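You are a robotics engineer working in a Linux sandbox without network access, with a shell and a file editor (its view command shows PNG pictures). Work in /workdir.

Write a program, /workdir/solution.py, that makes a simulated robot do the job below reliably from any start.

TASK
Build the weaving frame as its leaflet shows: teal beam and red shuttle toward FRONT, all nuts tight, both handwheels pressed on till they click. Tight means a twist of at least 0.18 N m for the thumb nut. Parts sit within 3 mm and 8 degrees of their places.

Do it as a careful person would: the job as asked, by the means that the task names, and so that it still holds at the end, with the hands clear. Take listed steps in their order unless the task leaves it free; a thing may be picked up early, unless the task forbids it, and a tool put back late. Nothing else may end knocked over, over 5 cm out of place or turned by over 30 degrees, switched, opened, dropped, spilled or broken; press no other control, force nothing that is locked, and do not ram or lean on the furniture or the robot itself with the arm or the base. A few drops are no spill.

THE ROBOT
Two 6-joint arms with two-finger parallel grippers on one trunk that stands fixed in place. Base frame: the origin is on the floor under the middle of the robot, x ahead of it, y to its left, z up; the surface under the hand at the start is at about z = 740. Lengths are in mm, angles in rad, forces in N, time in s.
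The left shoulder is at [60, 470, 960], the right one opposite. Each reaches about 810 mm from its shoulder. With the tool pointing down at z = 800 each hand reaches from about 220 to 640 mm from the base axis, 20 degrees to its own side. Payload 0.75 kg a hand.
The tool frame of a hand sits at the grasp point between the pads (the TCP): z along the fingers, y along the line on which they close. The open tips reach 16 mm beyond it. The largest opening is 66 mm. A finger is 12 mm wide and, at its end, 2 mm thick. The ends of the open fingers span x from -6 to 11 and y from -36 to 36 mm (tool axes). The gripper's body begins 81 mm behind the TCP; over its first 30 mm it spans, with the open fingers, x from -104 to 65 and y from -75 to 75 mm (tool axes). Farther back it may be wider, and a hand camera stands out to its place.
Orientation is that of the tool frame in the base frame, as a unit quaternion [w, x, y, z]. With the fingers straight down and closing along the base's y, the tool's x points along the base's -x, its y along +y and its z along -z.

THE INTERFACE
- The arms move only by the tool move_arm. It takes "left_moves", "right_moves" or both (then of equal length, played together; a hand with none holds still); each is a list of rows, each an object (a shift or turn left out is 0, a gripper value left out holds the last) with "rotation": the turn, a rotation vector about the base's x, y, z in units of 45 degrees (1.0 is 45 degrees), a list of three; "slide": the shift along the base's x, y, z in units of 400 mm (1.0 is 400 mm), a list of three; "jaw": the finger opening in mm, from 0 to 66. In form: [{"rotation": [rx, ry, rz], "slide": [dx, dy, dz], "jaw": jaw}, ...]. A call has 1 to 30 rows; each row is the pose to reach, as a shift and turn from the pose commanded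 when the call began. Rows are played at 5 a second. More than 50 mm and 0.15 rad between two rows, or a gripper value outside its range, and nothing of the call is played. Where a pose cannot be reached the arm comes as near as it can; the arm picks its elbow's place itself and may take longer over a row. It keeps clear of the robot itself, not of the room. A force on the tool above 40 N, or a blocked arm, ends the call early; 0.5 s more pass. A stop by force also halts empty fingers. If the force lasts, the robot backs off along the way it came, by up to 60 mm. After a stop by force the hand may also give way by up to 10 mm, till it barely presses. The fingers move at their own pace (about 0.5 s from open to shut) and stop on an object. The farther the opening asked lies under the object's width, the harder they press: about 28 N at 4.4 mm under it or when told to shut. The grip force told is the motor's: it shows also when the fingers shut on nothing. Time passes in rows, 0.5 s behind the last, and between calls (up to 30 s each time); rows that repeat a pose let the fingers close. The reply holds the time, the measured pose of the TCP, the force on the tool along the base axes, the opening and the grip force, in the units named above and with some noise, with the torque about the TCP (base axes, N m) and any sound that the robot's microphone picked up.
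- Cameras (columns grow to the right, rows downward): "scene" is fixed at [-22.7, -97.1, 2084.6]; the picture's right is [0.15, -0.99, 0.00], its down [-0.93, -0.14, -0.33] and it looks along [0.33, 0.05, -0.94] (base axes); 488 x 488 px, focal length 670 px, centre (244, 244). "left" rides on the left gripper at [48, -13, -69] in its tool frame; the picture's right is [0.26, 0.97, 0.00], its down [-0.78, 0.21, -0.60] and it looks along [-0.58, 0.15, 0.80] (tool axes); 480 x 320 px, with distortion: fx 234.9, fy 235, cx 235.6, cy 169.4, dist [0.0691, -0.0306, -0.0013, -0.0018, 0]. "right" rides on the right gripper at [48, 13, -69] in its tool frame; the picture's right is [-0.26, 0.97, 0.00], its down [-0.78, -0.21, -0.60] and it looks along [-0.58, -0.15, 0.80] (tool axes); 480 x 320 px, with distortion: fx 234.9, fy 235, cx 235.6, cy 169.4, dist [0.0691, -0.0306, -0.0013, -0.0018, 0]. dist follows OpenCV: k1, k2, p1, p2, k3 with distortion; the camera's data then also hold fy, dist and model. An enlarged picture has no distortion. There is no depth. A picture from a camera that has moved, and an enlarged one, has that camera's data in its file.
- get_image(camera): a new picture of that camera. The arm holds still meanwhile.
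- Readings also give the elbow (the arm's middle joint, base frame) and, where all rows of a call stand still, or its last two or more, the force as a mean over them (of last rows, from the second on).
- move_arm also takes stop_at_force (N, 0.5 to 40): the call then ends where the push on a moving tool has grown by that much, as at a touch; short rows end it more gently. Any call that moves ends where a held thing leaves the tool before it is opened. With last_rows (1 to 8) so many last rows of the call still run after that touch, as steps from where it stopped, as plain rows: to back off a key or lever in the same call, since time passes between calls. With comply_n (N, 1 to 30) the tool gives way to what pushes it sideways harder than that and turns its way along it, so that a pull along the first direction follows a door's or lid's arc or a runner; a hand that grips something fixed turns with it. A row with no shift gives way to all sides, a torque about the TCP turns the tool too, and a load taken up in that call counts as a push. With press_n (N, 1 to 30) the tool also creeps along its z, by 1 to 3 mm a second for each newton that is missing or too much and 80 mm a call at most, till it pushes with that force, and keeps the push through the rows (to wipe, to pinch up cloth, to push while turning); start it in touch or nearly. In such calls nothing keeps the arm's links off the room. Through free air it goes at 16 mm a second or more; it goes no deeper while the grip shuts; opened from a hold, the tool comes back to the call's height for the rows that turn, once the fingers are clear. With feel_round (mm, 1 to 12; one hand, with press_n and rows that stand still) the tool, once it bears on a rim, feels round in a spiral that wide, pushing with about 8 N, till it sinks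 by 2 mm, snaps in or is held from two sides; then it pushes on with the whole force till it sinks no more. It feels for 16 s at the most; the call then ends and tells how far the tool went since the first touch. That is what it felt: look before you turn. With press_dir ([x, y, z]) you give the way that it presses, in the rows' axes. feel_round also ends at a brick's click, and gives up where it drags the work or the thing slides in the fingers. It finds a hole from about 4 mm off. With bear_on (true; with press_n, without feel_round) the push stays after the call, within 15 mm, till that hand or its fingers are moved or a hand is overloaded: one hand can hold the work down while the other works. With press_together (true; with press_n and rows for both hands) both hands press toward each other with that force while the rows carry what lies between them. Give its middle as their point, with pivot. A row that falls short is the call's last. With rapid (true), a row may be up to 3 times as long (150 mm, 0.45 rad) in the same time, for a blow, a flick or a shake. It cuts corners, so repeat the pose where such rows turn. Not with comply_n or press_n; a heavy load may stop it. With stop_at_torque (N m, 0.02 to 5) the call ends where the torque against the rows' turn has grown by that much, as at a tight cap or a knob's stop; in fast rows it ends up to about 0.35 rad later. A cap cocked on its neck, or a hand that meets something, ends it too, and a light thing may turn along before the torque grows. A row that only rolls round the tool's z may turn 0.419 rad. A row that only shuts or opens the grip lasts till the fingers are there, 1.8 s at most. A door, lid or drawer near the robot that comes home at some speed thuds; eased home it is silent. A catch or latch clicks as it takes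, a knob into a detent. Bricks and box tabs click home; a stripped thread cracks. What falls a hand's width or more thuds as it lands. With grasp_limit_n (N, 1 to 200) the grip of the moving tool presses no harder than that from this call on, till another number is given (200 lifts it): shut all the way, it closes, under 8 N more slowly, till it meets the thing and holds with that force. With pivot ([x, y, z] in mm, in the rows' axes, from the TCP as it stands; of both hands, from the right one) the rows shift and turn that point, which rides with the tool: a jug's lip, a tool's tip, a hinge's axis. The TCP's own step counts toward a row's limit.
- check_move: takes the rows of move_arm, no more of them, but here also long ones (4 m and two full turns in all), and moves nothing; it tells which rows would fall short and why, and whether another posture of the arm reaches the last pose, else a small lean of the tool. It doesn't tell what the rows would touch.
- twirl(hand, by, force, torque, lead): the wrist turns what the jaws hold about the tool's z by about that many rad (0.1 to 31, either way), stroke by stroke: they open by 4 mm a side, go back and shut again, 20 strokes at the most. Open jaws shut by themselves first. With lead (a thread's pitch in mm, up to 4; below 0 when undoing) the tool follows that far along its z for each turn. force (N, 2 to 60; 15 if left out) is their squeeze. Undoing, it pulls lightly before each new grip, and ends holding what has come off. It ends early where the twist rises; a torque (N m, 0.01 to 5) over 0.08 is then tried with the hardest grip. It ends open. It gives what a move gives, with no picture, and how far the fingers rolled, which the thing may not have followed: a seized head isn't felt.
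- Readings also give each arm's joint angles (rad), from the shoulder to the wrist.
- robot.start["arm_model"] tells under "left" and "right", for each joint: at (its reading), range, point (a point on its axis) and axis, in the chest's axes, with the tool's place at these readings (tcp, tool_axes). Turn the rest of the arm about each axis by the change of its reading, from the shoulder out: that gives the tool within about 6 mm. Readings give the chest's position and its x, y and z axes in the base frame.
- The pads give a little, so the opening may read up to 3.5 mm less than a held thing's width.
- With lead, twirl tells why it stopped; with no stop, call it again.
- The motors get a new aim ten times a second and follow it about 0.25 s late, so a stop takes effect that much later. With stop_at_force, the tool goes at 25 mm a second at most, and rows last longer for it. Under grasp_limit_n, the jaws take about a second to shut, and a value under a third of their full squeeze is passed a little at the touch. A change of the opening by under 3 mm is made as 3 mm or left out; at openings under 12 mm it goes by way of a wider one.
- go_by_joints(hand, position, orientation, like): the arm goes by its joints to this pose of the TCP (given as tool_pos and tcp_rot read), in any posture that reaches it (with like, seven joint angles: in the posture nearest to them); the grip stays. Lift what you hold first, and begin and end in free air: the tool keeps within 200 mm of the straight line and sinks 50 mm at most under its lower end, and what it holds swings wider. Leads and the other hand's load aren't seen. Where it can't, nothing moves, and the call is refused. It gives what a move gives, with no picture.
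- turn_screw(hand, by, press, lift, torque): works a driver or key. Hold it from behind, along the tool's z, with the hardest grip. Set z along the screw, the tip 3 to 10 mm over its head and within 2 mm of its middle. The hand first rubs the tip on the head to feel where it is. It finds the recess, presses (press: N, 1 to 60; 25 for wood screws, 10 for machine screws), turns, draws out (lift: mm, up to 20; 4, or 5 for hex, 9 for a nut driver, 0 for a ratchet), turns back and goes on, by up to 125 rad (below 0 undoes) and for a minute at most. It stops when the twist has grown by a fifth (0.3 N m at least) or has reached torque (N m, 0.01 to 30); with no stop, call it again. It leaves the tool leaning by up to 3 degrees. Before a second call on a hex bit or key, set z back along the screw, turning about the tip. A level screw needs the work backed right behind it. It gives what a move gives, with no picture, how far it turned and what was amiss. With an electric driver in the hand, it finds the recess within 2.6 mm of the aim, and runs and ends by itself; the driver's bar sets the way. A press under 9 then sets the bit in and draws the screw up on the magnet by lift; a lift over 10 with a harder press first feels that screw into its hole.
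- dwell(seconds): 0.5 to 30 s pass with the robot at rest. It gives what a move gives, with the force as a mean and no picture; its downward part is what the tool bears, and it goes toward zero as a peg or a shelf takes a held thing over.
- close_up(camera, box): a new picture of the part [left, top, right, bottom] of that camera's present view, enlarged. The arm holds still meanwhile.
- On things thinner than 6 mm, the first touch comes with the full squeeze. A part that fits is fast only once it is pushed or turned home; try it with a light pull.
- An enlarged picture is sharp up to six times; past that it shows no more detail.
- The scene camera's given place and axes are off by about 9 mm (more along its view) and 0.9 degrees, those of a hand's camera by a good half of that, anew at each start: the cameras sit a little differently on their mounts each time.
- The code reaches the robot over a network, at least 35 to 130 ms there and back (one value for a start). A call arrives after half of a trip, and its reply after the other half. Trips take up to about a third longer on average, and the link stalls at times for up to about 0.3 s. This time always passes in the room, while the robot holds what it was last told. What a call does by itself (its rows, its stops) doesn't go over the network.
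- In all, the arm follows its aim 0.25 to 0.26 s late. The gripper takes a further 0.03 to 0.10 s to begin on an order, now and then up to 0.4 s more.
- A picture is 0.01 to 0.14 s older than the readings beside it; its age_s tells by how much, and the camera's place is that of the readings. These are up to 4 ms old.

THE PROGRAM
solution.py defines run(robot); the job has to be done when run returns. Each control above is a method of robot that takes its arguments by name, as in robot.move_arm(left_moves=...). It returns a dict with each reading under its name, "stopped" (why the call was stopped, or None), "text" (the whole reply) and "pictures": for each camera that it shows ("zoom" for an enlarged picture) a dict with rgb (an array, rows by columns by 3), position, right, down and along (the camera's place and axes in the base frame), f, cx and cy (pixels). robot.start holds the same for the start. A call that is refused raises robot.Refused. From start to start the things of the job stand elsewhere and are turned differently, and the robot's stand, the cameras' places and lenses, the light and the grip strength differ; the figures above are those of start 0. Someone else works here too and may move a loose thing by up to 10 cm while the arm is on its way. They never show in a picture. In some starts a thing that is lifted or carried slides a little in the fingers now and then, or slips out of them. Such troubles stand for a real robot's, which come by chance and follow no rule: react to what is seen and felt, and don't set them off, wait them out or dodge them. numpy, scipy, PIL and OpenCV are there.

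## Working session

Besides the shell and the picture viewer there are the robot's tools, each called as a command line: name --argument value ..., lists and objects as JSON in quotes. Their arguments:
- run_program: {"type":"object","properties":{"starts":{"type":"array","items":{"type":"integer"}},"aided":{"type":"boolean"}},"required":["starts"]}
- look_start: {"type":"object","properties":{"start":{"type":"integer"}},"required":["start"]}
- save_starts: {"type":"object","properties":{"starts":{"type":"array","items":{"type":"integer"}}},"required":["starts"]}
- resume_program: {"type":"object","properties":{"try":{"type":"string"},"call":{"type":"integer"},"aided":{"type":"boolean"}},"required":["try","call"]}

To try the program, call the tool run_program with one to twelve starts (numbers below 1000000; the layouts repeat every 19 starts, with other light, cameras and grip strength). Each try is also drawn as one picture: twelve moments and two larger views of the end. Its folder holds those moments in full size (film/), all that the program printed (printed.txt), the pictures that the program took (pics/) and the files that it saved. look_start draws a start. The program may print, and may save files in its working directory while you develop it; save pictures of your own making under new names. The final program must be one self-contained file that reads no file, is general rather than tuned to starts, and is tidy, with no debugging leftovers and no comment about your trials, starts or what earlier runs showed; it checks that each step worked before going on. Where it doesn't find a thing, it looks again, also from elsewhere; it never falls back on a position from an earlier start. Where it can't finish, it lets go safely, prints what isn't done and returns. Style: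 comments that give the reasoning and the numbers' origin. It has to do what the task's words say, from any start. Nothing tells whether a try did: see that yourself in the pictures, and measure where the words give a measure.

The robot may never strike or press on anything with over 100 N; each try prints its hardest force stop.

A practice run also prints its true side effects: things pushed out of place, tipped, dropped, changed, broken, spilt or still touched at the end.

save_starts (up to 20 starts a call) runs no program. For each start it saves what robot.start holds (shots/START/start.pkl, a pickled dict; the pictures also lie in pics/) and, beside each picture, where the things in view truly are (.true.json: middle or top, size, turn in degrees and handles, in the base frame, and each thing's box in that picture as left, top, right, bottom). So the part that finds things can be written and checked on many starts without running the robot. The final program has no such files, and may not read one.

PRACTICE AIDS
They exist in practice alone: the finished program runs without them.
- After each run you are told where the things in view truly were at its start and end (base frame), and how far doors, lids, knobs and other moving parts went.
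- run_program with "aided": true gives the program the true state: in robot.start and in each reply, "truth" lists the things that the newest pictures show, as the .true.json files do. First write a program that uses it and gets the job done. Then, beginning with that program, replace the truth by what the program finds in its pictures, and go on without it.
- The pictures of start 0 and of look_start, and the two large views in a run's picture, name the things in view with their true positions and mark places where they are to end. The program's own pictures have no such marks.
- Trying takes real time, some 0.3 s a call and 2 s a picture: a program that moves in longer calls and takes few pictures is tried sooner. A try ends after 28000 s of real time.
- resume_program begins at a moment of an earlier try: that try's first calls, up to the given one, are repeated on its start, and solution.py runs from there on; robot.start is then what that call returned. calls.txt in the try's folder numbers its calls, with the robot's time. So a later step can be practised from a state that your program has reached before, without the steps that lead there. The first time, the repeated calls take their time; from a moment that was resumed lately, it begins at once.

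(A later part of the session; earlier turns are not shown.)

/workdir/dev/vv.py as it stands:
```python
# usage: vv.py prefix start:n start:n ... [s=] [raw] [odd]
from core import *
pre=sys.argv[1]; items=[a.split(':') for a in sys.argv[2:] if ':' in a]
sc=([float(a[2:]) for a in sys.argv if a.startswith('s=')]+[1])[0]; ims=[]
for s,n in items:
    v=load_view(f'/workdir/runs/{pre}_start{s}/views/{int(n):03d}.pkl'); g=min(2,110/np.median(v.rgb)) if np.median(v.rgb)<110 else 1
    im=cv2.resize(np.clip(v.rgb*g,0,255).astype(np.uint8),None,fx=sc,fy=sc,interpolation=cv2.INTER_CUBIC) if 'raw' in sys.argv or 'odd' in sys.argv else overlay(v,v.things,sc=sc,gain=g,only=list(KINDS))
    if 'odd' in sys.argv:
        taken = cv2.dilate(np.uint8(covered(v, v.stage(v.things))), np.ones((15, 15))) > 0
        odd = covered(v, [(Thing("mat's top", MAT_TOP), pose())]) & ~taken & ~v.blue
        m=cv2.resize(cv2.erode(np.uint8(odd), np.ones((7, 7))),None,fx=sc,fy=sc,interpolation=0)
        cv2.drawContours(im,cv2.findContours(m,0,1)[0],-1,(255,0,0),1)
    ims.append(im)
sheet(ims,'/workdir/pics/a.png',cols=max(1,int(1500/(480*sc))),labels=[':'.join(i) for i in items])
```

```bash
cd /workdir; cat src/e_locate.py; sed -n 70,124p src/c_kinematics.py
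```

```text
# ======================================================================================
# Where the cameras are. The mat's printed grid (10 mm, every fifth line bold) gives a hand
# camera's true pose; the fingers in its picture give its seat on the gripper.
# ======================================================================================

def camera_pose(picture):
    axes = np.array([picture["right"], picture["down"], picture["along"]], float).T
    return pose(picture["position"], Rotation.from_matrix(axes).as_matrix())


def from_above(view, z, low, high, cell, image):
    """The image as it would lie on the level z: rows count x and columns y."""
    x, y = (np.arange(a, b, cell) for a, b in zip(low, high))
    points = np.stack(np.broadcast_arrays(x[:, None], y[None, :], z), -1)
    pixels = view.project(points)
    return view.colours(pixels, image), view.holds(pixels, 1) & (view.depth(points) > 1)


def on_level(view, pixels, z):
    rays = view.rays(pixels)
    return view.T[:3, 3] + rays * (z - view.T[2, 3]) / np.minimum(rays[:, 2:], -1e-3)


def find_mat(picture, height):
    """The mat's rough pose in the robot's frame: the rectangle that holds most blue."""
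    view = View(picture, camera_pose(picture))
    cell, low, high = 5.0, np.array([50.0, -750.0]), np.array([950.0, 750.0])
    blue, _ = from_above(view, height, low, high, cell, view.blue.astype(np.float32))
    grid = np.stack(np.meshgrid(*[np.arange(-90, 91) * cell] * 2, indexing="ij"), -1)
    best = (0, None)
    for yaw in np.arange(-40, 41, 2) * DEG:
        beyond = (np.abs(grid @ turn(EZ * yaw)[:2, :2]) - MAT_HALF).max(-1)
        kernel = np.where(beyond < 0, 1 + beyond.clip(-30) / 100, -1.0 * (beyond < 30))
        score = cv2.filter2D(blue, -1, kernel.astype(np.float32), borderType=cv2.BORDER_CONSTANT)
        x, y = low + np.array(np.unravel_index(score.argmax(), score.shape)) * cell
        best = max(best, (score.max(), flat(x, y, height, yaw)), key=lambda pair: pair[0])
    return best[1] if best[0] * cell ** 2 > 0.08 * 4 * MAT_HALF.prod() else None


def open_mat(view):
    """Pixels well inside the bare mat, its pale lines included."""
    closed = cv2.morphologyEx(view.blue.astype(np.uint8), cv2.MORPH_CLOSE, np.ones((3, 3)))
    return cv2.erode(closed, np.ones((7, 7))) > 0


def paleness(view, blur):
    return cv2.GaussianBlur(np.log(view.rgb[..., :2].sum(2) + 10), (0, 0), blur)


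class GridLines(Marks):
    """The middles of the grid's cell sides that a view shows."""

    def __init__(self, view, reach):
        x, y = np.meshgrid(*[np.arange(-half, half + 1, 10.0) for half in GRID_HALF])
        nodes = np.c_[x.ravel(), y.ravel(), 0 * x.ravel()]
        along = np.repeat([EX, EY], len(nodes), 0)
        points = np.r_[nodes, nodes] + 5 * along
        pixels = view.project(points)
        keep = ((points[:, :2] <= GRID_HALF).all(1) & (view.depth(points) > 20)
                & view.holds(pixels, 4))
        keep[keep] = open_mat(view)[tuple(pixels[keep, ::-1].T.astype(int))]
        points, along, pixels = points[keep], along[keep], pixels[keep]
        tangent = view.project(points + along) - pixels
        across = unit(tangent)[:, ::-1] * (1, -1)
        apart = np.abs(((view.project(points + along[:, [1, 0, 2]]) - pixels) * across).sum(1))
        keep = apart > 0.45  # lines under 4.5 px apart run together
        self.view, self.points, self.across = view, points[keep], across[keep]
        self.count = len(self.points)
        if not self.count:
            return
        self.scale, self.expect = view.f / view.depth(self.points), np.ones(self.count)
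        line = np.arange(-20, 21)[None, :, None] * self.STEP
        middle = pixels[keep, None] + self.across[:, None] * line
        pale = paleness(view, 0.6)
        profile = np.mean([view.colours(middle + tangent[keep, None] * s, pale)
                           for s in np.linspace(-3.6, 3.6, 7)], 0)
        ridge = profile[:, 4:-4] - (profile[:, :-8] + profile[:, 8:]) / 2
        self.likeness = np.clip(ridge / 0.04, 0, 1)
        self._peaks(ridge, np.maximum(min(reach, 4.5) * apart[keep], 1.2))
        self.axis, self.weight = along[keep, 0].astype(int), ridge[:, 14:19].max(1).clip(0, 0.3)

    def slip(self):
        """The shift in whole cells that puts the boldest lines where the mat has them."""
        shift = np.zeros(3)
        for k in (0, 1):
            mine = self.axis == k
            fifth = np.rint((GRID_HALF[k] - self.points[mine, k]) / 10).astype(int) % 5
            counts = np.bincount(fifth, None, 5)
            boldness = np.bincount(fifth, self.weight[mine], 5) / np.maximum(counts, 1)
            if counts.min() >= 4 and boldness.max() > 1.25 * boldness[0]:
                shift[k] = 10 * ((boldness.argmax() + 2) % 5 - 2)
        return shift


def trace_grid(view, spread):
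    """Moves the view's camera onto the grid. Returns the pose's covariance if enough of
    the grid is seen and agrees, else None."""
    start = view.T
    for reach in (4.0, 2.5, 1.5):
        lines = GridLines(view, reach)
        if lines.count < 25:
            break
        slopes = -lines.jacobian(view.T[:3, 3])
        step, doubt = settle([(lines, slopes)], gap(view.T, start), spread, reach)
        view.T = nudge(view.T, step)
    else:
        found, weight = lines.nearest(slopes @ step, 2.0)
        clear = weight > 0.2
        miss = np.abs(found - slopes @ step) / lines.scale
        if clear.mean() > 0.6 and np.median(miss[clear]) < 0.3:
            view.T = pose(lines.slip()) @ view.T
            return doubt
    view.T = start
    return None


def guess_from_grid(view):
    """A camera pose from the grid alone, for a start that is up to 8 degrees and 25 mm
    off in height: the turn from where the two families of lines meet, the height and the
    place from their spacing and phase, up to whole bold squares."""
    pale, inside = paleness(view, 1.0), open_mat(view)
    if inside.mean() < 0.03:
        return view.T
    xx, yy, xy = (cv2.Sobel(pale, -1, a, b) for a, b in ((2, 0), (0, 2), (1, 1)))
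    ridge = np.hypot((xx - yy) / 2, xy) - (xx + yy) / 2
    a, b, c = (cv2.GaussianBlur(v * inside, (0, 0), 2.5)
               for v in (xx * xx + xy * xy, xy * (xx + yy), yy * yy + xy * xy))
    chosen = inside & (ridge > np.percentile(ridge[inside], 75))
    pixels = np.argwhere(chosen)[:, ::-1]
    angle = np.arctan2(2 * b, a - c)[chosen] / 2
    rays = view.rays(pixels)
    planes = np.cross(rays, view.rays(pixels + np.c_[-np.sin(angle), np.cos(angle)]))
    steep = unit(rays)[:, 2] < -0.4
    runs_along = (np.abs(planes[:, 1]) < np.abs(planes[:, 0])).astype(int)[steep]
    rays, weight = rays[steep], np.minimum(ridge[chosen], np.percentile(ridge[chosen], 92))[steep]
    ways = [line_direction(rays[runs_along == k], weight[runs_along == k], k) for k in (0, 1)]
    righting = Rotation.from_matrix([ways[0], ways[1], np.cross(*ways)]).as_matrix()
    rays = rays @ righting.T
    slants = [(rays[:, k] / -rays[:, 2])[runs_along != k] for k in (0, 1)]
    weights = [weight[runs_along != k] for k in (0, 1)]
    heights = view.T[2, 3] + np.arange(-30, 30, 0.25)
    waves = [np.exp(0.2j * np.pi * heights[:, None] * s) @ w for s, w in zip(slants, weights)]
    best = np.argmax(np.abs(waves[0]) + np.abs(waves[1]))
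    T = pose((0, 0, heights[best]), righting @ view.T[:3, :3])
    for k in (0, 1):
        phase = np.angle(waves[k][best]) * 5 / np.pi
        line = (heights[best] * slants[k] - phase) / 10
        on = np.abs(line - np.rint(line)) < 0.25
        fifth = np.rint(line[on]).astype(int) % 5
        boldness = np.bincount(fifth, weights[k][on] ** 2, 5) / (np.bincount(fifth, None, 5) + 1)
        place = GRID_HALF[k] - phase - 10 * boldness.argmax()
        T[k, 3] = place + 50 * np.rint((view.T[k, 3] - place) / 50)
    return T


def line_direction(rays, weight, axis):
    """The direction near that axis about which the rays bunch into the fewest planes."""
    ahead, aside, down = rays[:, axis], rays[:, 1 - axis], -rays[:, 2]
    best = np.zeros(2)
    for span, step, width in ((0.15, 0.01, 0.006), (0.012, 0.002, 0.003)):
        trials, bins = np.arange(-span, span + 1e-9, step), int(3.2 / width)
        sharpness = []
        for swing in best[0] + trials:
            angle = np.arctan2(aside - swing * ahead, down - (best[1] + trials)[:, None] * ahead)
            slot = ((angle + 1.6) / width).astype(int) + bins * np.arange(len(trials))[:, None]
            counts = np.bincount(slot.ravel(), np.tile(weight, len(trials)), bins * len(trials))
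            counts = counts.reshape(len(trials), bins)
            spikes = cv2.GaussianBlur(counts, (3, 1), 0) - cv2.blur(counts, (int(0.06 / width) | 1, 1))
            sharpness.append((spikes ** 2).sum(1))
        best = best + trials[list(np.unravel_index(np.argmax(sharpness), (len(trials),) * 2))]
    return unit(np.eye(3)[axis] + best[0] * np.eye(3)[1 - axis] - best[1] * EZ)


def count_squares(view):
    """Shifts the camera by whole bold squares till the mat ends where its blue does."""
    rim = np.array([(s * MAT_HALF[0], t * MAT_HALF[1], 0) for s, t in itertools.product(
        np.linspace(-1, 1, 41), repeat=2) if max(abs(s), abs(t)) == 1])
    outward = np.trunc(rim / np.r_[MAT_HALF, 1])
    blue = view.blue.astype(np.float32)
    spots = on_level(view, np.argwhere(open_mat(view))[::20, ::-1], 0.0)

    def merit(move):
        inner, outer = (view.project(rim + s * outward - move) for s in (-6, 6))
        seen = view.holds(inner, 1) & view.holds(outer, 1)
        ends = view.colours(inner, blue) * (1 - view.colours(outer, blue))
        spilt = (np.abs(spots + move)[:, :2] > MAT_HALF + 6).any(1).mean()
        return ends @ seen - 300 * spilt - np.linalg.norm(move) / 25

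    moves = np.array(list(itertools.product(range(-100, 101, 50), range(-100, 101, 50), [0])))
    view.T = pose(max(moves, key=merit)) @ view.T


def find_mount(side, shots):
    """The camera's pose in the tool frame, from pictures of the empty fingers at several
    openings, and how well their outlines agree. shots: (picture, opening) pairs."""
    nominal = nominal_mount(side)
    views = [View(picture, nominal) for picture, _ in shots]
    hands = [Thing("fingers", fingers_shape(opening), pose()) for _, opening in shots]

    def rows_for(reach):
        rows = []
        for view, hand in zip(views, hands):
            edges = Edges(view, [(hand, hand.T)], hand, reach)
            # Only the outlines of the fingers' straight ends are known exactly.
            edges.expect = 1.0 * ((edges.points[:, 2] > -20) & (edges.material == UNKNOWN).any(0))
            rows.append((edges, -edges.jacobian(view.T[:3, 3])))
        return rows

    # The fingers are the darkest thing in view: try all seats for the strongest contrast.
    moves = np.array(list(itertools.product(np.arange(-16, 17, 1.6), repeat=3)))
    contrast = np.zeros(len(moves))
    for view, (edges, _) in zip(views, rows_for(1.0)):
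        some = np.flatnonzero(edges.expect)[::3]
        outward = edges.across[some] * np.where(edges.material[1, some] == UNKNOWN, 1, -1)[:, None]
        pixels = view.project(edges.points[some] - moves[:, None])
        light = np.log(cv2.GaussianBlur(view.rgb.max(2), (0, 0), 1.5) + LOG_FLOOR)
        rise = view.colours(pixels + 4 * outward, light) - view.colours(pixels - 4 * outward, light)
        contrast += np.clip(rise, -0.6, 0.6).sum(1)
    mount = pose(moves[contrast.argmax()]) @ nominal
    spread = np.diag([6.0 ** 2] * 3 + [0.015 ** 2] * 3)
    for reach in (2.5, 1.5, 0.8, 0.8):
        for view in views:
            view.T = mount
        rows = rows_for(reach)
        step, _ = settle(rows, gap(mount, nominal), spread, reach)
        mount = nudge(mount, step)
    return mount, agreement(rows, step)
        return nudge(self.first_stand, values[9:15])

    def mount(self, values=None):
        values = self.values if values is None else values
        return nudge(self.first_mount, values[15:])

    def error(self, q, values=None):
        values = self.values if values is None else values
        upper = np.sin(q[..., 1] + 0.2)
        fore = np.sin(q[..., 1] + q[..., 2])
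        hand = np.sin(q[..., 1] + q[..., 2] + q[..., 4])
        error = np.zeros(q.shape) + values[:6]
        error[..., 1] += values[6] * (upper + fore / 2 - 1.2)
        error[..., 2] += values[7] * (fore + hand / 4 - 1.0)
        error[..., 4] += values[8] * hand
        return error

    def tool(self, q, values=None):
        return self.stand(values) @ links(self.side, q + self.error(q, values))[3]

    def camera(self, q, values=None):
        return self.tool(q, values) @ self.mount(values)

    def joints(self, T):
        """The readings at which the tool truly has these poses."""
        true = joints_for(self.side, inverse(self.stand()) @ T)
        return true - self.error(true - self.error(true))

    def slopes(self, q):
        camera = self.camera(q)
        return np.stack([gap(camera, self.camera(q, self.values + step)) / 1e-5
                         for step in np.eye(len(self.values)) * 1e-5], -1)

    def camera_doubt(self, q):
        slopes = self.slopes(q)
        return slopes @ self.doubt @ slopes.T + MODEL_DOUBT

    def learn(self, q, camera, doubt):
        self.readings.append(q)
        self.poses.append(camera)
        self.weights.append(np.linalg.inv(doubt + MODEL_DOUBT))
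        q, poses, weights = (np.array(v) for v in (self.readings, self.poses, self.weights))
        for round_ in range(3):
            miss, slopes = gap(self.camera(q), poses), self.slopes(q)
            # After the first round, poses that disagree with the rest lose their say.
            odd = np.einsum("ni,nij,nj->n", miss, weights, miss) * (round_ > 0)
            weighted = (weights / (1 + odd / 40)[:, None, None]) @ slopes
            information = np.einsum("nia,nib->ab", weighted, slopes) + np.diag(self.SPREAD ** -2)
            push = np.einsum("nia,ni->a", weighted, miss) - self.values / self.SPREAD ** 2
            self.doubt = np.linalg.inv(information)
            self.values = self.values + self.doubt @ push


# What the fitted model leaves over: 0.3 mm and 0.1 degrees.
MODEL_DOUBT = np.diag([0.3 ** 2] * 3 + [0.0015 ** 2] * 3)
```

```bash
cd /workdir; grep -E "look|mount|TROUBLE|found" runs/057_start62/log.txt | head -9 | sed -E 's/  */ /g' | cut -c1-150; echo; grep -E "look|mount|TROUBLE|found" runs/057_start71/log.txt | head -32 | sed -E 's/  */ /g' | cut -c1-150; cd dev; python vv.py 057 62:1 62:2 62:3 71:1 71:9 71:10 raw
```

```text
[8 10s 11] mount left [-0.8 2.22 -2.76 -5.29 -7.93 -8.36] 0.96
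[8 10s 11] #1 look left False [ -2.8 -22.7 -6. 144.3 169.6 -159.9] False
[10 12s 13] #2 look left False [ 15.5 -11.2 28. 69.2 164.8 -152.3] False
[12 17s 17] #3 look left False [ 14.8 -24.8 -23.2 83.6 167.1 -126.5] False
[14 24s 24] #4 look left False [ 3.6 -19.5 -27.2 144.3 169.6 -159.9] False
[16 26s 26] #5 look left False [ 15.7 -12.3 20.5 65.5 162.6 -152.4] False
[16 26s 26] TROUBLE the left hand's camera does not make out the mat's grid 
[23 31s 32] mount left [-0.91 2.28 -2.54 -4.91 -7.68 -8.18] 0.97
[23 31s 32] #6 look left False [ -7.9 -18.4 -17.5 144.3 169.6 -159.9] False

[8 8s 10] mount left [-1.28 4.12 -3.82 -8.48 -4.74 4.79] 0.98
[8 8s 10] #1 look left True [ 14.6 3.5 1.7 -40.1 32.5 -10.3] 2
[10 10s 12] #2 look left True [ 0. 0.9 0.2 0.6 -0.7 -0.5] 1
[12 14s 16] #3 look left True [ 0.2 0.5 0.2 -1.2 -0.4 -0.2] 0
[14 17s 18] #4 look left True [ 0.4 0.2 -0.1 -1.4 2.8 -0.2] 0
[16 20s 21] #5 look left True [-0.1 -0. 0.4 0.9 -0.4 -0.1] 0
[18 23s 24] #6 look left True [-0.3 0.4 -0.3 -0.4 -0.7 -1.2] 1
[20 26s 27] #7 look left True [-0.1 -0.1 0.1 0.8 -0.8 0.4] 0
[22 29s 30] #8 look left True [-0.2 0.4 -0. -0.2 -1.2 -0.2] 1
[30 38s 38] mount right [-0.59 -3.67 -0.7 -3.35 -0.65 0.42] 0.98
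[30 38s 39] #9 look right True [ -4.7 1.1 3.2 47.5 28.9 -14.3] 2
[32 40s 41] #10 look right False [0. 0. 0. 0. 0. 0.] False
[34 44s 45] #11 look right True [-2.6 24. -0.5 3.1 -2.3 2.3] 107
[36 46s 49] #12 look right False [-14.2 19.2 -2.6 1.2 9.1 -1.6] 210
[38 49s 52] #13 look right True [ 1.6 -17.3 -2.6 1.1 7.7 -3.3] 56
[40 52s 55] #14 look right False [ 15.2 -25. 0.4 -29.5 53.4 -6.4] 1071
[42 56s 59] #15 look right False [-12.2 -12. -1.8 11.9 -18.6 -13.6] 249
[44 58s 62] #16 look right True [-10. 5.3 -1.8 -16.1 -27. -3.6] 97
[44 58s 125] found side 1.01 [ 40. 217.3 22.1] [ 0. -0. 1.] 1
[44 58s 147] found side 1.05 [ 39.9 155.3 22.3] [0. 0. 1.] -1
[44 58s 166] found wheel 0.62 [-137.9 -218.3 23.6] [0. 0.01 1. ] 0
[44 58s 171] found nut 0.85 [-124.9 146.2 8.3] [-0.01 0. 1. ] 178
[44 58s 171] found nut 0.84 [-124.9 270.1 8.4] [-0. -0. 1.] 0
[44 58s 171] found nut 0.84 [-124.9 208.2 8.4] [-0. -0. 1.] 0
[44 58s 171] found nut 0.75 [-134. 94.3 8.5] [-0. 0. 1.] -1
[44 58s 179] found cap 1.09 [113.2 379.1 -1.9] [ 0.17 -0.03 0.98] 162
[44 58s 179] found cap 1.01 [179.7 290.5 1. ] [0.16 0.01 0.99] 80
[44 58s 179] found cap 0.98 [-84.8 360.7 2.4] [-0.01 0.15 0.99] 110
[44 58s 179] found cap 0.83 [-13.4 380.7 -1.4] [-0.18 0.05 0.98] -1
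[46 91s 202] #17 look right False [0. 0. 0. 0. 0. 0.] False
[49 116s 240] #18 look left True [-0.1 -0. -0.5 0.9 1.8 0.6] 1
[51 140s 279] #19 look left True [ 0.2 0.1 0.2 -0.7 1.1 -0.5] 0
```

View /workdir/pics/a.png

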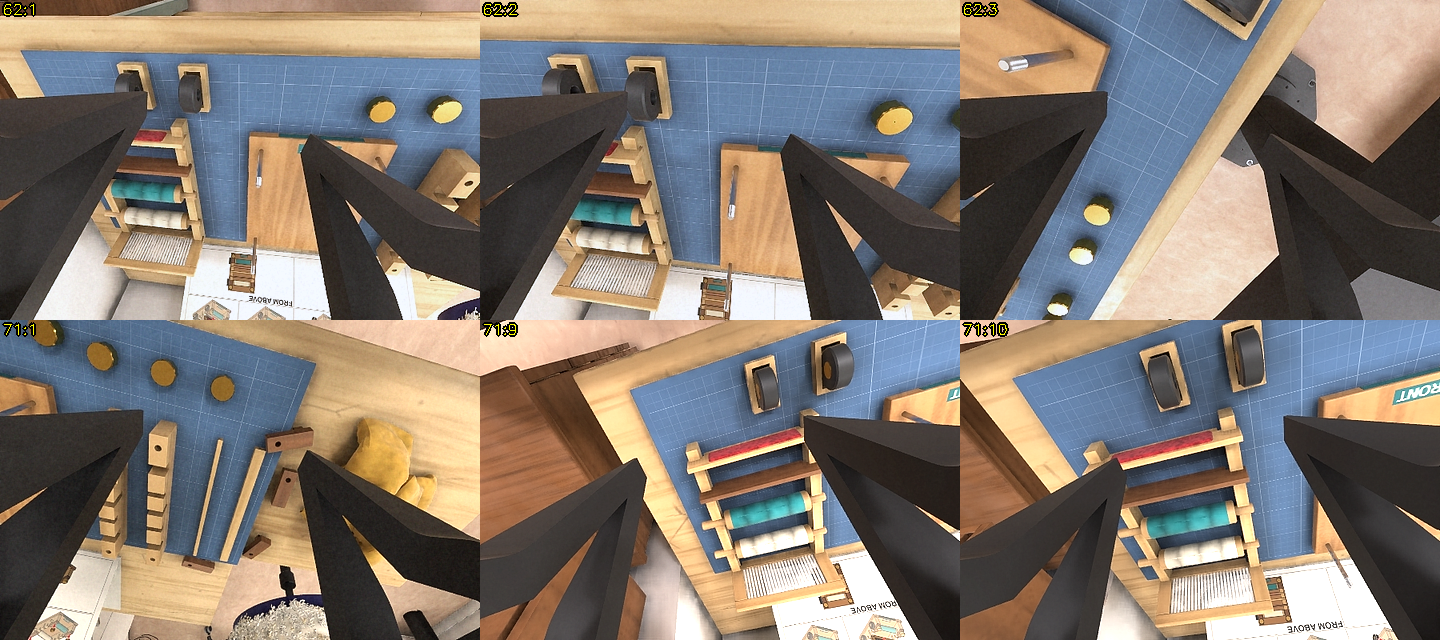

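```bash
cd /workdir; ls; wc -l src/*.py; ls runs 2>/dev/null | tail -5; ls dev
```

```text
dev
mk.sh
mont.py
pics
runs
shots
solution.py
src
start0
    82 src/a_geometry.py
    97 src/b_solids.py
   100 src/b_things.py
   124 src/c_kinematics.py
   293 src/d_edges.py
   228 src/e_locate.py
    96 src/f_room.py
   199 src/g_search.py
   329 src/h_arm.py
   199 src/i_bench.py
   266 src/j_grasps.py
   463 src/k_handling.py
   208 src/l_fastening.py
   279 src/m_dragging.py
   254 src/n_job.py
  3217 total
057_start69
057_start71
057_start73
057_start74
057_start75
all.sh
ba.pkl
ba.py
basic.py
body.pkl
cal011.pkl
cam.py
core.py
devlog.py
diag.py
e1.py
e10.py
e11.py
e12.py
e13.py
e14.py
e15.py
e16.py
e17.py
e18.py
e19.py
e2.py
e20.py
e21.py
e22.py
e23.py
e24.py
e25.py
e26.py
e27.py
e28.py
e3.py
e30.py
e4.py
e40.py
e41.py
e42.py
e5.py
ed.py
full.py
geo0_T.pkl
grid0.py
grip0.pkl
lg.sh
mounts0.pkl
off.py
plot.py
pshapes.py
replay.py
res.sh
show.py
sim.py
src_bak1
src_bak2
src_bak3
stats.py
sv0.pkl
sv23.pkl
sv24.pkl
sv25.pkl
sv26.pkl
sv27.pkl
sv29.pkl
sv31.pkl
sv34.pkl
sv36.pkl
t1.py
t10.py
t11.py
t12.py
t13.py
t14.py
t15.py
t16.py
t17.py
t18.py
t19.py
t2.py
t20.py
t21.py
t22.py
t23.py
t24.py
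t25.py
t26.py
t27.py
t28.py
t29.py
t3.py
t30.py
t31.py
t32.py
t33.py
t34.py
t35.py
t36.py
t37.py
t38.py
t39.py
t4.py
t40.py
t41.py
t42.py
t43.py
t44.py
t45.py
t46.py
t47.py
t48.py
t49.py
t5.py
t50.py
t6.py
t60.py
t61.py
t62.py
t7.py
t70.py
t71.py
t72.py
t73.py
t74.py
t75.py
t76.py
t77.py
t78.py
t8.py
t9.py
v.py
v5.py
vv.py
x.py
```

```bash
cd /workdir; cat src/f_room.py src/g_search.py
```

```text
# ======================================================================================
# Keeping clear: a height map of all that stands about, and points that outline a hand.
# ======================================================================================

def skin(solid, spacing):
    """Points all over a convex solid's edges and on lines between its corners."""
    corners = solid.corners
    pairs = solid.ends if len(corners) > 12 else itertools.combinations(corners, 2)
    points = np.concatenate([np.linspace(a, b, 2 + int(np.linalg.norm(b - a) / spacing))
                             for a, b in pairs])
    points = points[(points @ solid.normals.T - solid.offsets).max(1) > -0.5]
    _, first = np.unique(np.rint(points / (0.6 * spacing)), axis=0, return_index=True)
    return np.r_[corners, points[first]] if len(corners) <= 12 else points[first]


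def skin_of(solids, spacing):
    return np.concatenate([skin(solid, spacing) for solid in solids])


# The gripper behind the fingers: rail and motor, an idle camera on a bracket, the camera in
# use (13 mm to either side) and the wrist, in the tool frame.
BODY = Shape([box(both(32), both(75), (-112, -81), "finger"),
              box(both(32), both(40), (-205, -112), "finger"),
              box((-116, -32), both(24), (-145, -95), "finger"),
              box((32, 67), both(32), (-95, -66), "finger")])
BODY_SKIN = skin_of(BODY.solids, 16)
FINGER_SKIN = np.r_[skin(Solid(FINGER, "finger"), 5), skin(Solid(KNUCKLE, "finger"), 10),
                    skin(box(both(20), (4, 30), (-81, -56), "finger"), 14)]
SKINS = {name: skin_of([s for s in shape.solids if s.material != MATERIALS.index("hole")], 8)
         for name, shape in SHAPES.items() if name not in ("mat", "table")}


def finger_points(*openings):
    return np.concatenate([(FINGER_SKIN + (0, opening / 2, 0)) * (1, side, 1)
                           for opening in openings for side in (-1, 1)])


LEAFLET, PLATE_FRONT = 205.0, 182.0  # x on the mat, and ahead of the robot with 30 mm to spare
CUPBOARD = (-60.0, -470.0)  # the near corner of its tall part, with 30 mm to spare


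class Heights:
    """The highest point of anything over each 1.5 mm cell, spread by a few margins."""

    CELL, LOW, SIZE = 1.5, np.array([-330.0, -540.0]), (500, 800)

    def __init__(self, stand, placed):
        """stand: the robot's pose. placed: (shape, pose) pairs."""
        x, y = np.meshgrid(*[low + np.arange(n) * self.CELL
                             for low, n in zip(self.LOW, self.SIZE)], indexing="ij")
        # The leaflet leans back from 30 mm behind the mat; a cloth lies off its left end.
        self.top = np.where(np.abs(y) < 235, np.clip(1.35 * (x - LEAFLET), TABLE_Z, 260), TABLE_Z)
        self.top = np.maximum(self.top, np.clip(y - 430, TABLE_Z, 45)).astype(np.float32)
        # A cupboard stands by the table's right end, and the arms' plate before its front.
        self.top[y < CUPBOARD[1]] = 60
        ahead = (x - stand[0, 3]) * stand[0, 0] + (y - stand[1, 3]) * stand[1, 0]
        self.top[(y < CUPBOARD[1]) & (x > CUPBOARD[0]) & (ahead > 335)] = 2000
        self.top[ahead < PLATE_FRONT] = 82
        for shape, T in placed:
            for solid in shape.solids:
                self._add(carry(T, solid.corners))
        self.spread = {}

    def _add(self, corners):
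        cells = (corners[:, 1::-1] - self.LOW[::-1]) / self.CELL
        low = np.maximum(np.floor(cells.min(0)).astype(int) - 1, 0)
        high = np.maximum(np.ceil(cells.max(0)).astype(int) + 2, 0)
        patch = self.top[low[1]:high[1], low[0]:high[0]]
        if patch.size:
            mask = np.zeros(patch.shape, np.uint8)
            hull = cv2.convexHull(np.rint((cells - low) * 16).astype(np.int32))
            cv2.fillConvexPoly(mask, hull, 1, cv2.LINE_8, 4)
            np.maximum(patch, corners[:, 2].max(), out=patch, where=mask > 0)

    def ceiling(self, margin):
        if margin not in self.spread:
            size = 2 * int(margin / self.CELL) + 1
            disc = cv2.getStructuringElement(cv2.MORPH_ELLIPSE, (size, size))
            self.spread[margin] = cv2.dilate(self.top, disc) + margin / 2
        return self.spread[margin]

    def under(self, points, margin):
        cells = np.rint((points[..., :2] - self.LOW) / self.CELL).astype(int)
        return self.ceiling(margin)[cells[..., 0].clip(0, self.SIZE[0] - 1),
                                    cells[..., 1].clip(0, self.SIZE[1] - 1)]

    def clear(self, poses, points, margin):
        """Whether the points, riding with each of these poses, stay that far off."""
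        clear = np.ones(len(poses), bool)
        # Every fifth point weeds out most poses at a fifth of the cost.
        for some in (points[::5], points):
            T = poses[clear]
            moved = some @ T[:, :3, :3].swapaxes(1, 2) + T[:, None, :3, 3]
            clear[clear] = (moved[..., 2] >= self.under(moved, margin)).all(1)
        return clear

# ======================================================================================
# Searching the pictures for a part: its colour tells where to try, its edges decide.
# ======================================================================================

UPRIGHT, ON_SIDE, ON_OTHER_SIDE, UPSIDE_DOWN = (spin(EX, a * np.pi / 2) for a in (0, 1, -1, 2))
FLAT_DOWN = [UPRIGHT, spin(EY, np.pi / 2), spin(EY, -np.pi / 2)]
# For each kind: how many there are, the colour to look for, and the ways it can lie.
KINDS = {
    "base": (1, "board", [UPRIGHT]),
    "side": (2, "wood", [UPRIGHT, ON_SIDE]),
    "teal beam": (1, "teal", [UPRIGHT]),
    "cream beam": (1, "cream", [UPRIGHT]),
    "heddle": (1, "wood", FLAT_DOWN[:2]),
    "shuttle": (1, "red", FLAT_DOWN[:2]),
    "shed stick": (1, "walnut", FLAT_DOWN[:2]),
    "wheel": (2, "black", [UPRIGHT, ON_SIDE, ON_OTHER_SIDE]),
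    "nut": (4, "brass", [UPRIGHT, UPSIDE_DOWN, ON_SIDE]),
    "cap": (4, "walnut", [UPRIGHT, ON_SIDE, ON_OTHER_SIDE, UPSIDE_DOWN]),
}
# The places that the mat's rack and cradles have for parts; they are tried first.
HOLDERS = {"shuttle": [(-75, -245, 16.7)], "shed stick": [(-28, -245, 16.6)],
           "teal beam": [(27, -245, 22)], "cream beam": [(93, -245, 22)],
           "heddle": [(148, -245, 12.6)], "wheel": [(-134, -150, 23.4), (-134, -220, 23.4)]}
HALF_TURN = spin(EZ, np.pi)
MAT_TOP = Shape([box(both(MAT_HALF[0] - 6), both(MAT_HALF[1] - 6), (-1, 0), "mat")])


def doubt_of(across, up, tilt, yaw):
    """A pose's covariance from its spreads in mm and degrees."""
    return np.diag(np.array([across, across, up, tilt * DEG, tilt * DEG, yaw * DEG]) ** 2)


def covered(view, stage):
    """The pixels that these things take up, and a little more."""
    mask = np.zeros(view.rgb.shape[:2], np.uint8)
    for thing, T in stage:
        for solid in thing.shape.solids[thing.name in ("mat", "table"):]:
            corners = carry(T, solid.corners)
            if view.depth(corners).min() < 20:
                corners = carry(T, np.linspace(*solid.ends.swapaxes(0, 1), 30).reshape(-1, 3))
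            corners = corners[view.depth(corners) >= 20]
            if len(corners):
                pixels = np.rint(view.project(corners)).astype(np.int32)
                cv2.fillConvexPoly(mask, cv2.convexHull(pixels), 1)
    return cv2.dilate(mask, np.ones((3, 3))) > 0


def looks_like(view, material):
    """For each pixel, from 0 to 1, whether it has that material's colour."""
    k = MATERIALS.index(material)
    rgb = cv2.GaussianBlur(view.rgb, (0, 0), 0.8)
    tone, table = chroma(rgb), CHROMAS[MATERIALS.index("table")]
    off = np.linalg.norm(tone - CHROMAS[k], axis=2) / TONE_SPREAD[k]
    if material == "walnut":  # the table is as dark where it is shaded, but yellower
        off += 6 * ((tone - CHROMAS[k]) @ unit(table - CHROMAS[k]) / 0.27 - 0.15).clip(0)
    # Brightness counts against the mat's: shade takes much away, a gleam adds little.
    light = np.log(rgb.mean(2) + LOG_FLOOR) - BRIGHTNESS[k]
    if view.blue.mean() > 0.02:
        light -= np.log(np.median(rgb[view.blue].mean(1)) + LOG_FLOOR) - BRIGHTNESS[0]
    off = np.hypot(off, np.maximum(light - 0.25, -0.7 - light).clip(0) / 0.12)
    return (1 / (1 + (off / 2) ** 4) * ~view.blue).astype(np.float32)


def lay(name, T, heights):
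    """The part at that place, tipped and lowered till it lies as low as it can."""
    shape = SHAPES[name]
    T, middle = T @ pose(shape.middle), shape.middle
    tips = np.arange(-27, 28, 3) * DEG if name == "cap" else [0]
    trials = np.array([nudge(T, np.r_[0, 0, 0, a, b, 0]) @ pose(-middle)
                       for a, b in itertools.product(tips, repeat=2)])
    points = SKINS[name] @ trials[:, :3, :3].swapaxes(1, 2) + trials[:, None, :3, 3]
    lifts = (heights.under(points, 0.0) - points[..., 2]).max(1)
    tipped = np.linalg.norm(gap(trials, T)[:, 3:], axis=1)
    best = np.argmin(lifts + 4 * tipped)
    return shift(z=lifts[best]) @ trials[best]


def likely_places(name, views, things, heights, count):
    """Poses at which the part would account for colour not accounted for."""
    _, material, rests = KINDS[name]
    shape, cell = SHAPES[name], 3.0
    # The yellow cloth, off the mat's left end, would pass for brass.
    low, high = (-220.0, -400.0), (220.0, 400.0 if name == "nut" else 460.0)
    votes = []
    for view in views:
        taken = covered(view, view.stage(things))
        # Over the mat, anything that is not blue is worth a try; beside it, all is pale wood.
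        over_mat = covered(view, [(Thing("mat's top", MAT_TOP), pose())]) & ~view.blue
        telling = np.where(over_mat | (material not in ("wood", "board")), 2, 1)
        vote = np.maximum(telling * looks_like(view, material) - 1, 1.4 * over_mat - 1)
        votes.append(np.dstack([vote * ~taken, ~taken]))
    coloured = np.concatenate([s.corners for s in shape.solids
                               if s.material == MATERIALS.index(material)])
    places = []
    for rest, ground in itertools.product(rests, (4, TABLE_Z + 2) if name == "cap" else (2,)):
        corners = carry(rest, coloured - shape.middle)
        level = (corners[:, 2].max() + corners[:, 2].min()) / 2 - carry(
            rest, shape.corners - shape.middle)[:, 2].min()
        total = 0
        for view, vote in zip(views, votes):
            laid, seen = from_above(view, level + ground, low, high, cell, vote.astype(np.float32))
            total = total + laid * seen[..., None]
        evidence = (total[..., 0] / (total[..., 1] + 0.7)).astype(np.float32)
        size = int(np.abs(corners).max() * 1.5 / cell) + 5
        scores, yaws = [], np.arange(0, 180, np.clip(400 / shape.radius, 4, 15)) * DEG
        for yaw in yaws:
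            inside = np.zeros((2 * size + 1,) * 2, np.uint8)
            cells = carry(spin(EZ, yaw), corners)[:, 1::-1] / cell + size
            cv2.fillConvexPoly(inside, cv2.convexHull(np.rint(cells).astype(np.int32)), 1)
            around = cv2.dilate(inside, np.ones((9, 9))) - cv2.dilate(inside, np.ones((3, 3)))
            kernel = inside / inside.sum() - 0.5 * around / around.sum()
            scores.append(cv2.filter2D(evidence, -1, kernel.astype(np.float32)))
        best, yaw_at = np.max(scores, 0), yaws[np.argmax(scores, 0)]
        for _ in range(count):
            i, j = np.unravel_index(best.argmax(), best.shape)
            if best[i, j] < 0.3:
                break
            for half in (pose(), HALF_TURN):
                T = flat(*(low + cell * np.array([i, j])), 0, yaw_at[i, j]) @ half @ rest
                places.append(lay(name, T @ pose(-shape.middle), heights))
            cv2.circle(best, (int(j), int(i)), int(min(shape.radius, 35) / cell), -9, -1)
    return places


def best_views(thing, T, views, things, count):
    """The views that show most of a thing at that pose, the nearer the better."""
    points = carry(T, SKINS[thing.name][::1 + len(SKINS[thing.name]) // 60])
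    worth = np.zeros(len(views))
    for k, view in enumerate(views):
        depth = view.depth(points)
        inside = view.holds(view.project(points), 3) & (depth > 20)
        if inside.any():
            stage = [(t, P) for t, P in view.stage(things) if t is not thing]
            met = cast(stage, view.T[:3, 3], view.rays(view.project(points[inside])))[0]
            worth[k] = (met > depth[inside] - 3).sum() / len(points) / np.median(depth[inside])
    return [views[k] for k in np.argsort(-worth)[:count] if worth[k] > 0.25 * worth.max()]


def try_at(thing, T, views, things, rough=1.0, riders=()):
    """Fits a part from a rough pose, with the (thing, pose on it) pairs that ride on it.
    Returns how well the edges show, and the pose."""
    views = best_views(thing, T, views, things, 4)
    if not views:
        return 0.0, T
    loose = thing.name == "cap"
    spread = doubt_of(5 * rough, 4 if loose else 1.5, 12 if loose else 1.5, 8 * rough)
    turns = np.linspace(-1, 1, 7) * rough * 8 / thing.shape.radius
    middle = carry(T, thing.shape.middle) - T[:3, 3]
    search = np.array([np.r_[(x, y, 0) - np.cross(EZ * yaw, middle), 0, 0, yaw] for x, y, yaw in
                       itertools.product(*[np.linspace(-8, 8, 9) * rough] * 2, turns)])
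    group, poses = zip((thing, T), *[(rider, T @ on) for rider, on in riders])
    poses, _, merit = fit(group, views, things, spread, (10 * rough, 4.0, 2.5, 1.5), poses, search)
    return merit, poses[0]


ENOUGH = 0.5  # the agreement from which a part counts as seen; wrong poses reach about 0.4
SURE = 0.75  # from here on, a fit needs no second thoughts


def overlaps(thing, other):
    """Whether a good part of one thing would lie inside the other."""
    points = carry(inverse(other.T) @ thing.T, 0.7 * SKINS[thing.name] + 0.3 * thing.shape.middle)
    inside = [(points @ solid.normals.T < solid.offsets).all(1) for solid in other.shape.solids]
    return np.any(inside, 0).mean() > 0.3


def search(missing, haunts, views, things, stand, enough):
    """Gives poses to as many of these parts, all of one kind, as the views show. Returns
    the places where something like them shows, but not well enough."""
    name, found, hints = missing[0].name, [], []
    probe = Thing(name, SHAPES[name])
    for rough in (0, 1, 2):
        known = [t for t in things if t not in missing] + found
        if rough:
            heights = Heights(stand, [(t.shape, t.T) for t in known if t.holder is None])
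            places = likely_places(name, views, known, heights, len(missing) - len(found) + rough)
        else:
            places = haunts
        tries = [try_at(probe, T, views, known, max(rough, 1)) for T in places]
        # A second go, from where the first ended, catches parts that were only half met.
        # Along a side, the slots repeat, and its colour leaves open by how many it is off.
        slips = (-60, -45, -30, -15, 0, 15, 30, 45, 60) if name == "side" else (0,)
        tries += [try_at(probe, T @ shift(slip), views, known)
                  for merit, T in tries if 0.3 < merit < SURE for slip in slips]
        for merit, probe.T in sorted(tries, key=lambda pair: -pair[0]):
            if merit < ENOUGH or len(found) == len(missing):
                break
            if any(overlaps(probe, t) for t in known + found if t.name not in ("mat", "table", "base")):
                continue
            if rough and merit < enough:
                hints.append(probe.middle)
            else:
                found.append(missing[len(found)])
                found[-1].T = probe.T
                log('found', name, merit, probe.middle.round(1), probe.T[:3, 2], round(yaw_of(probe.T) / DEG))  #DEV
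        if len(found) == len(missing):
            return []
    return hints
```

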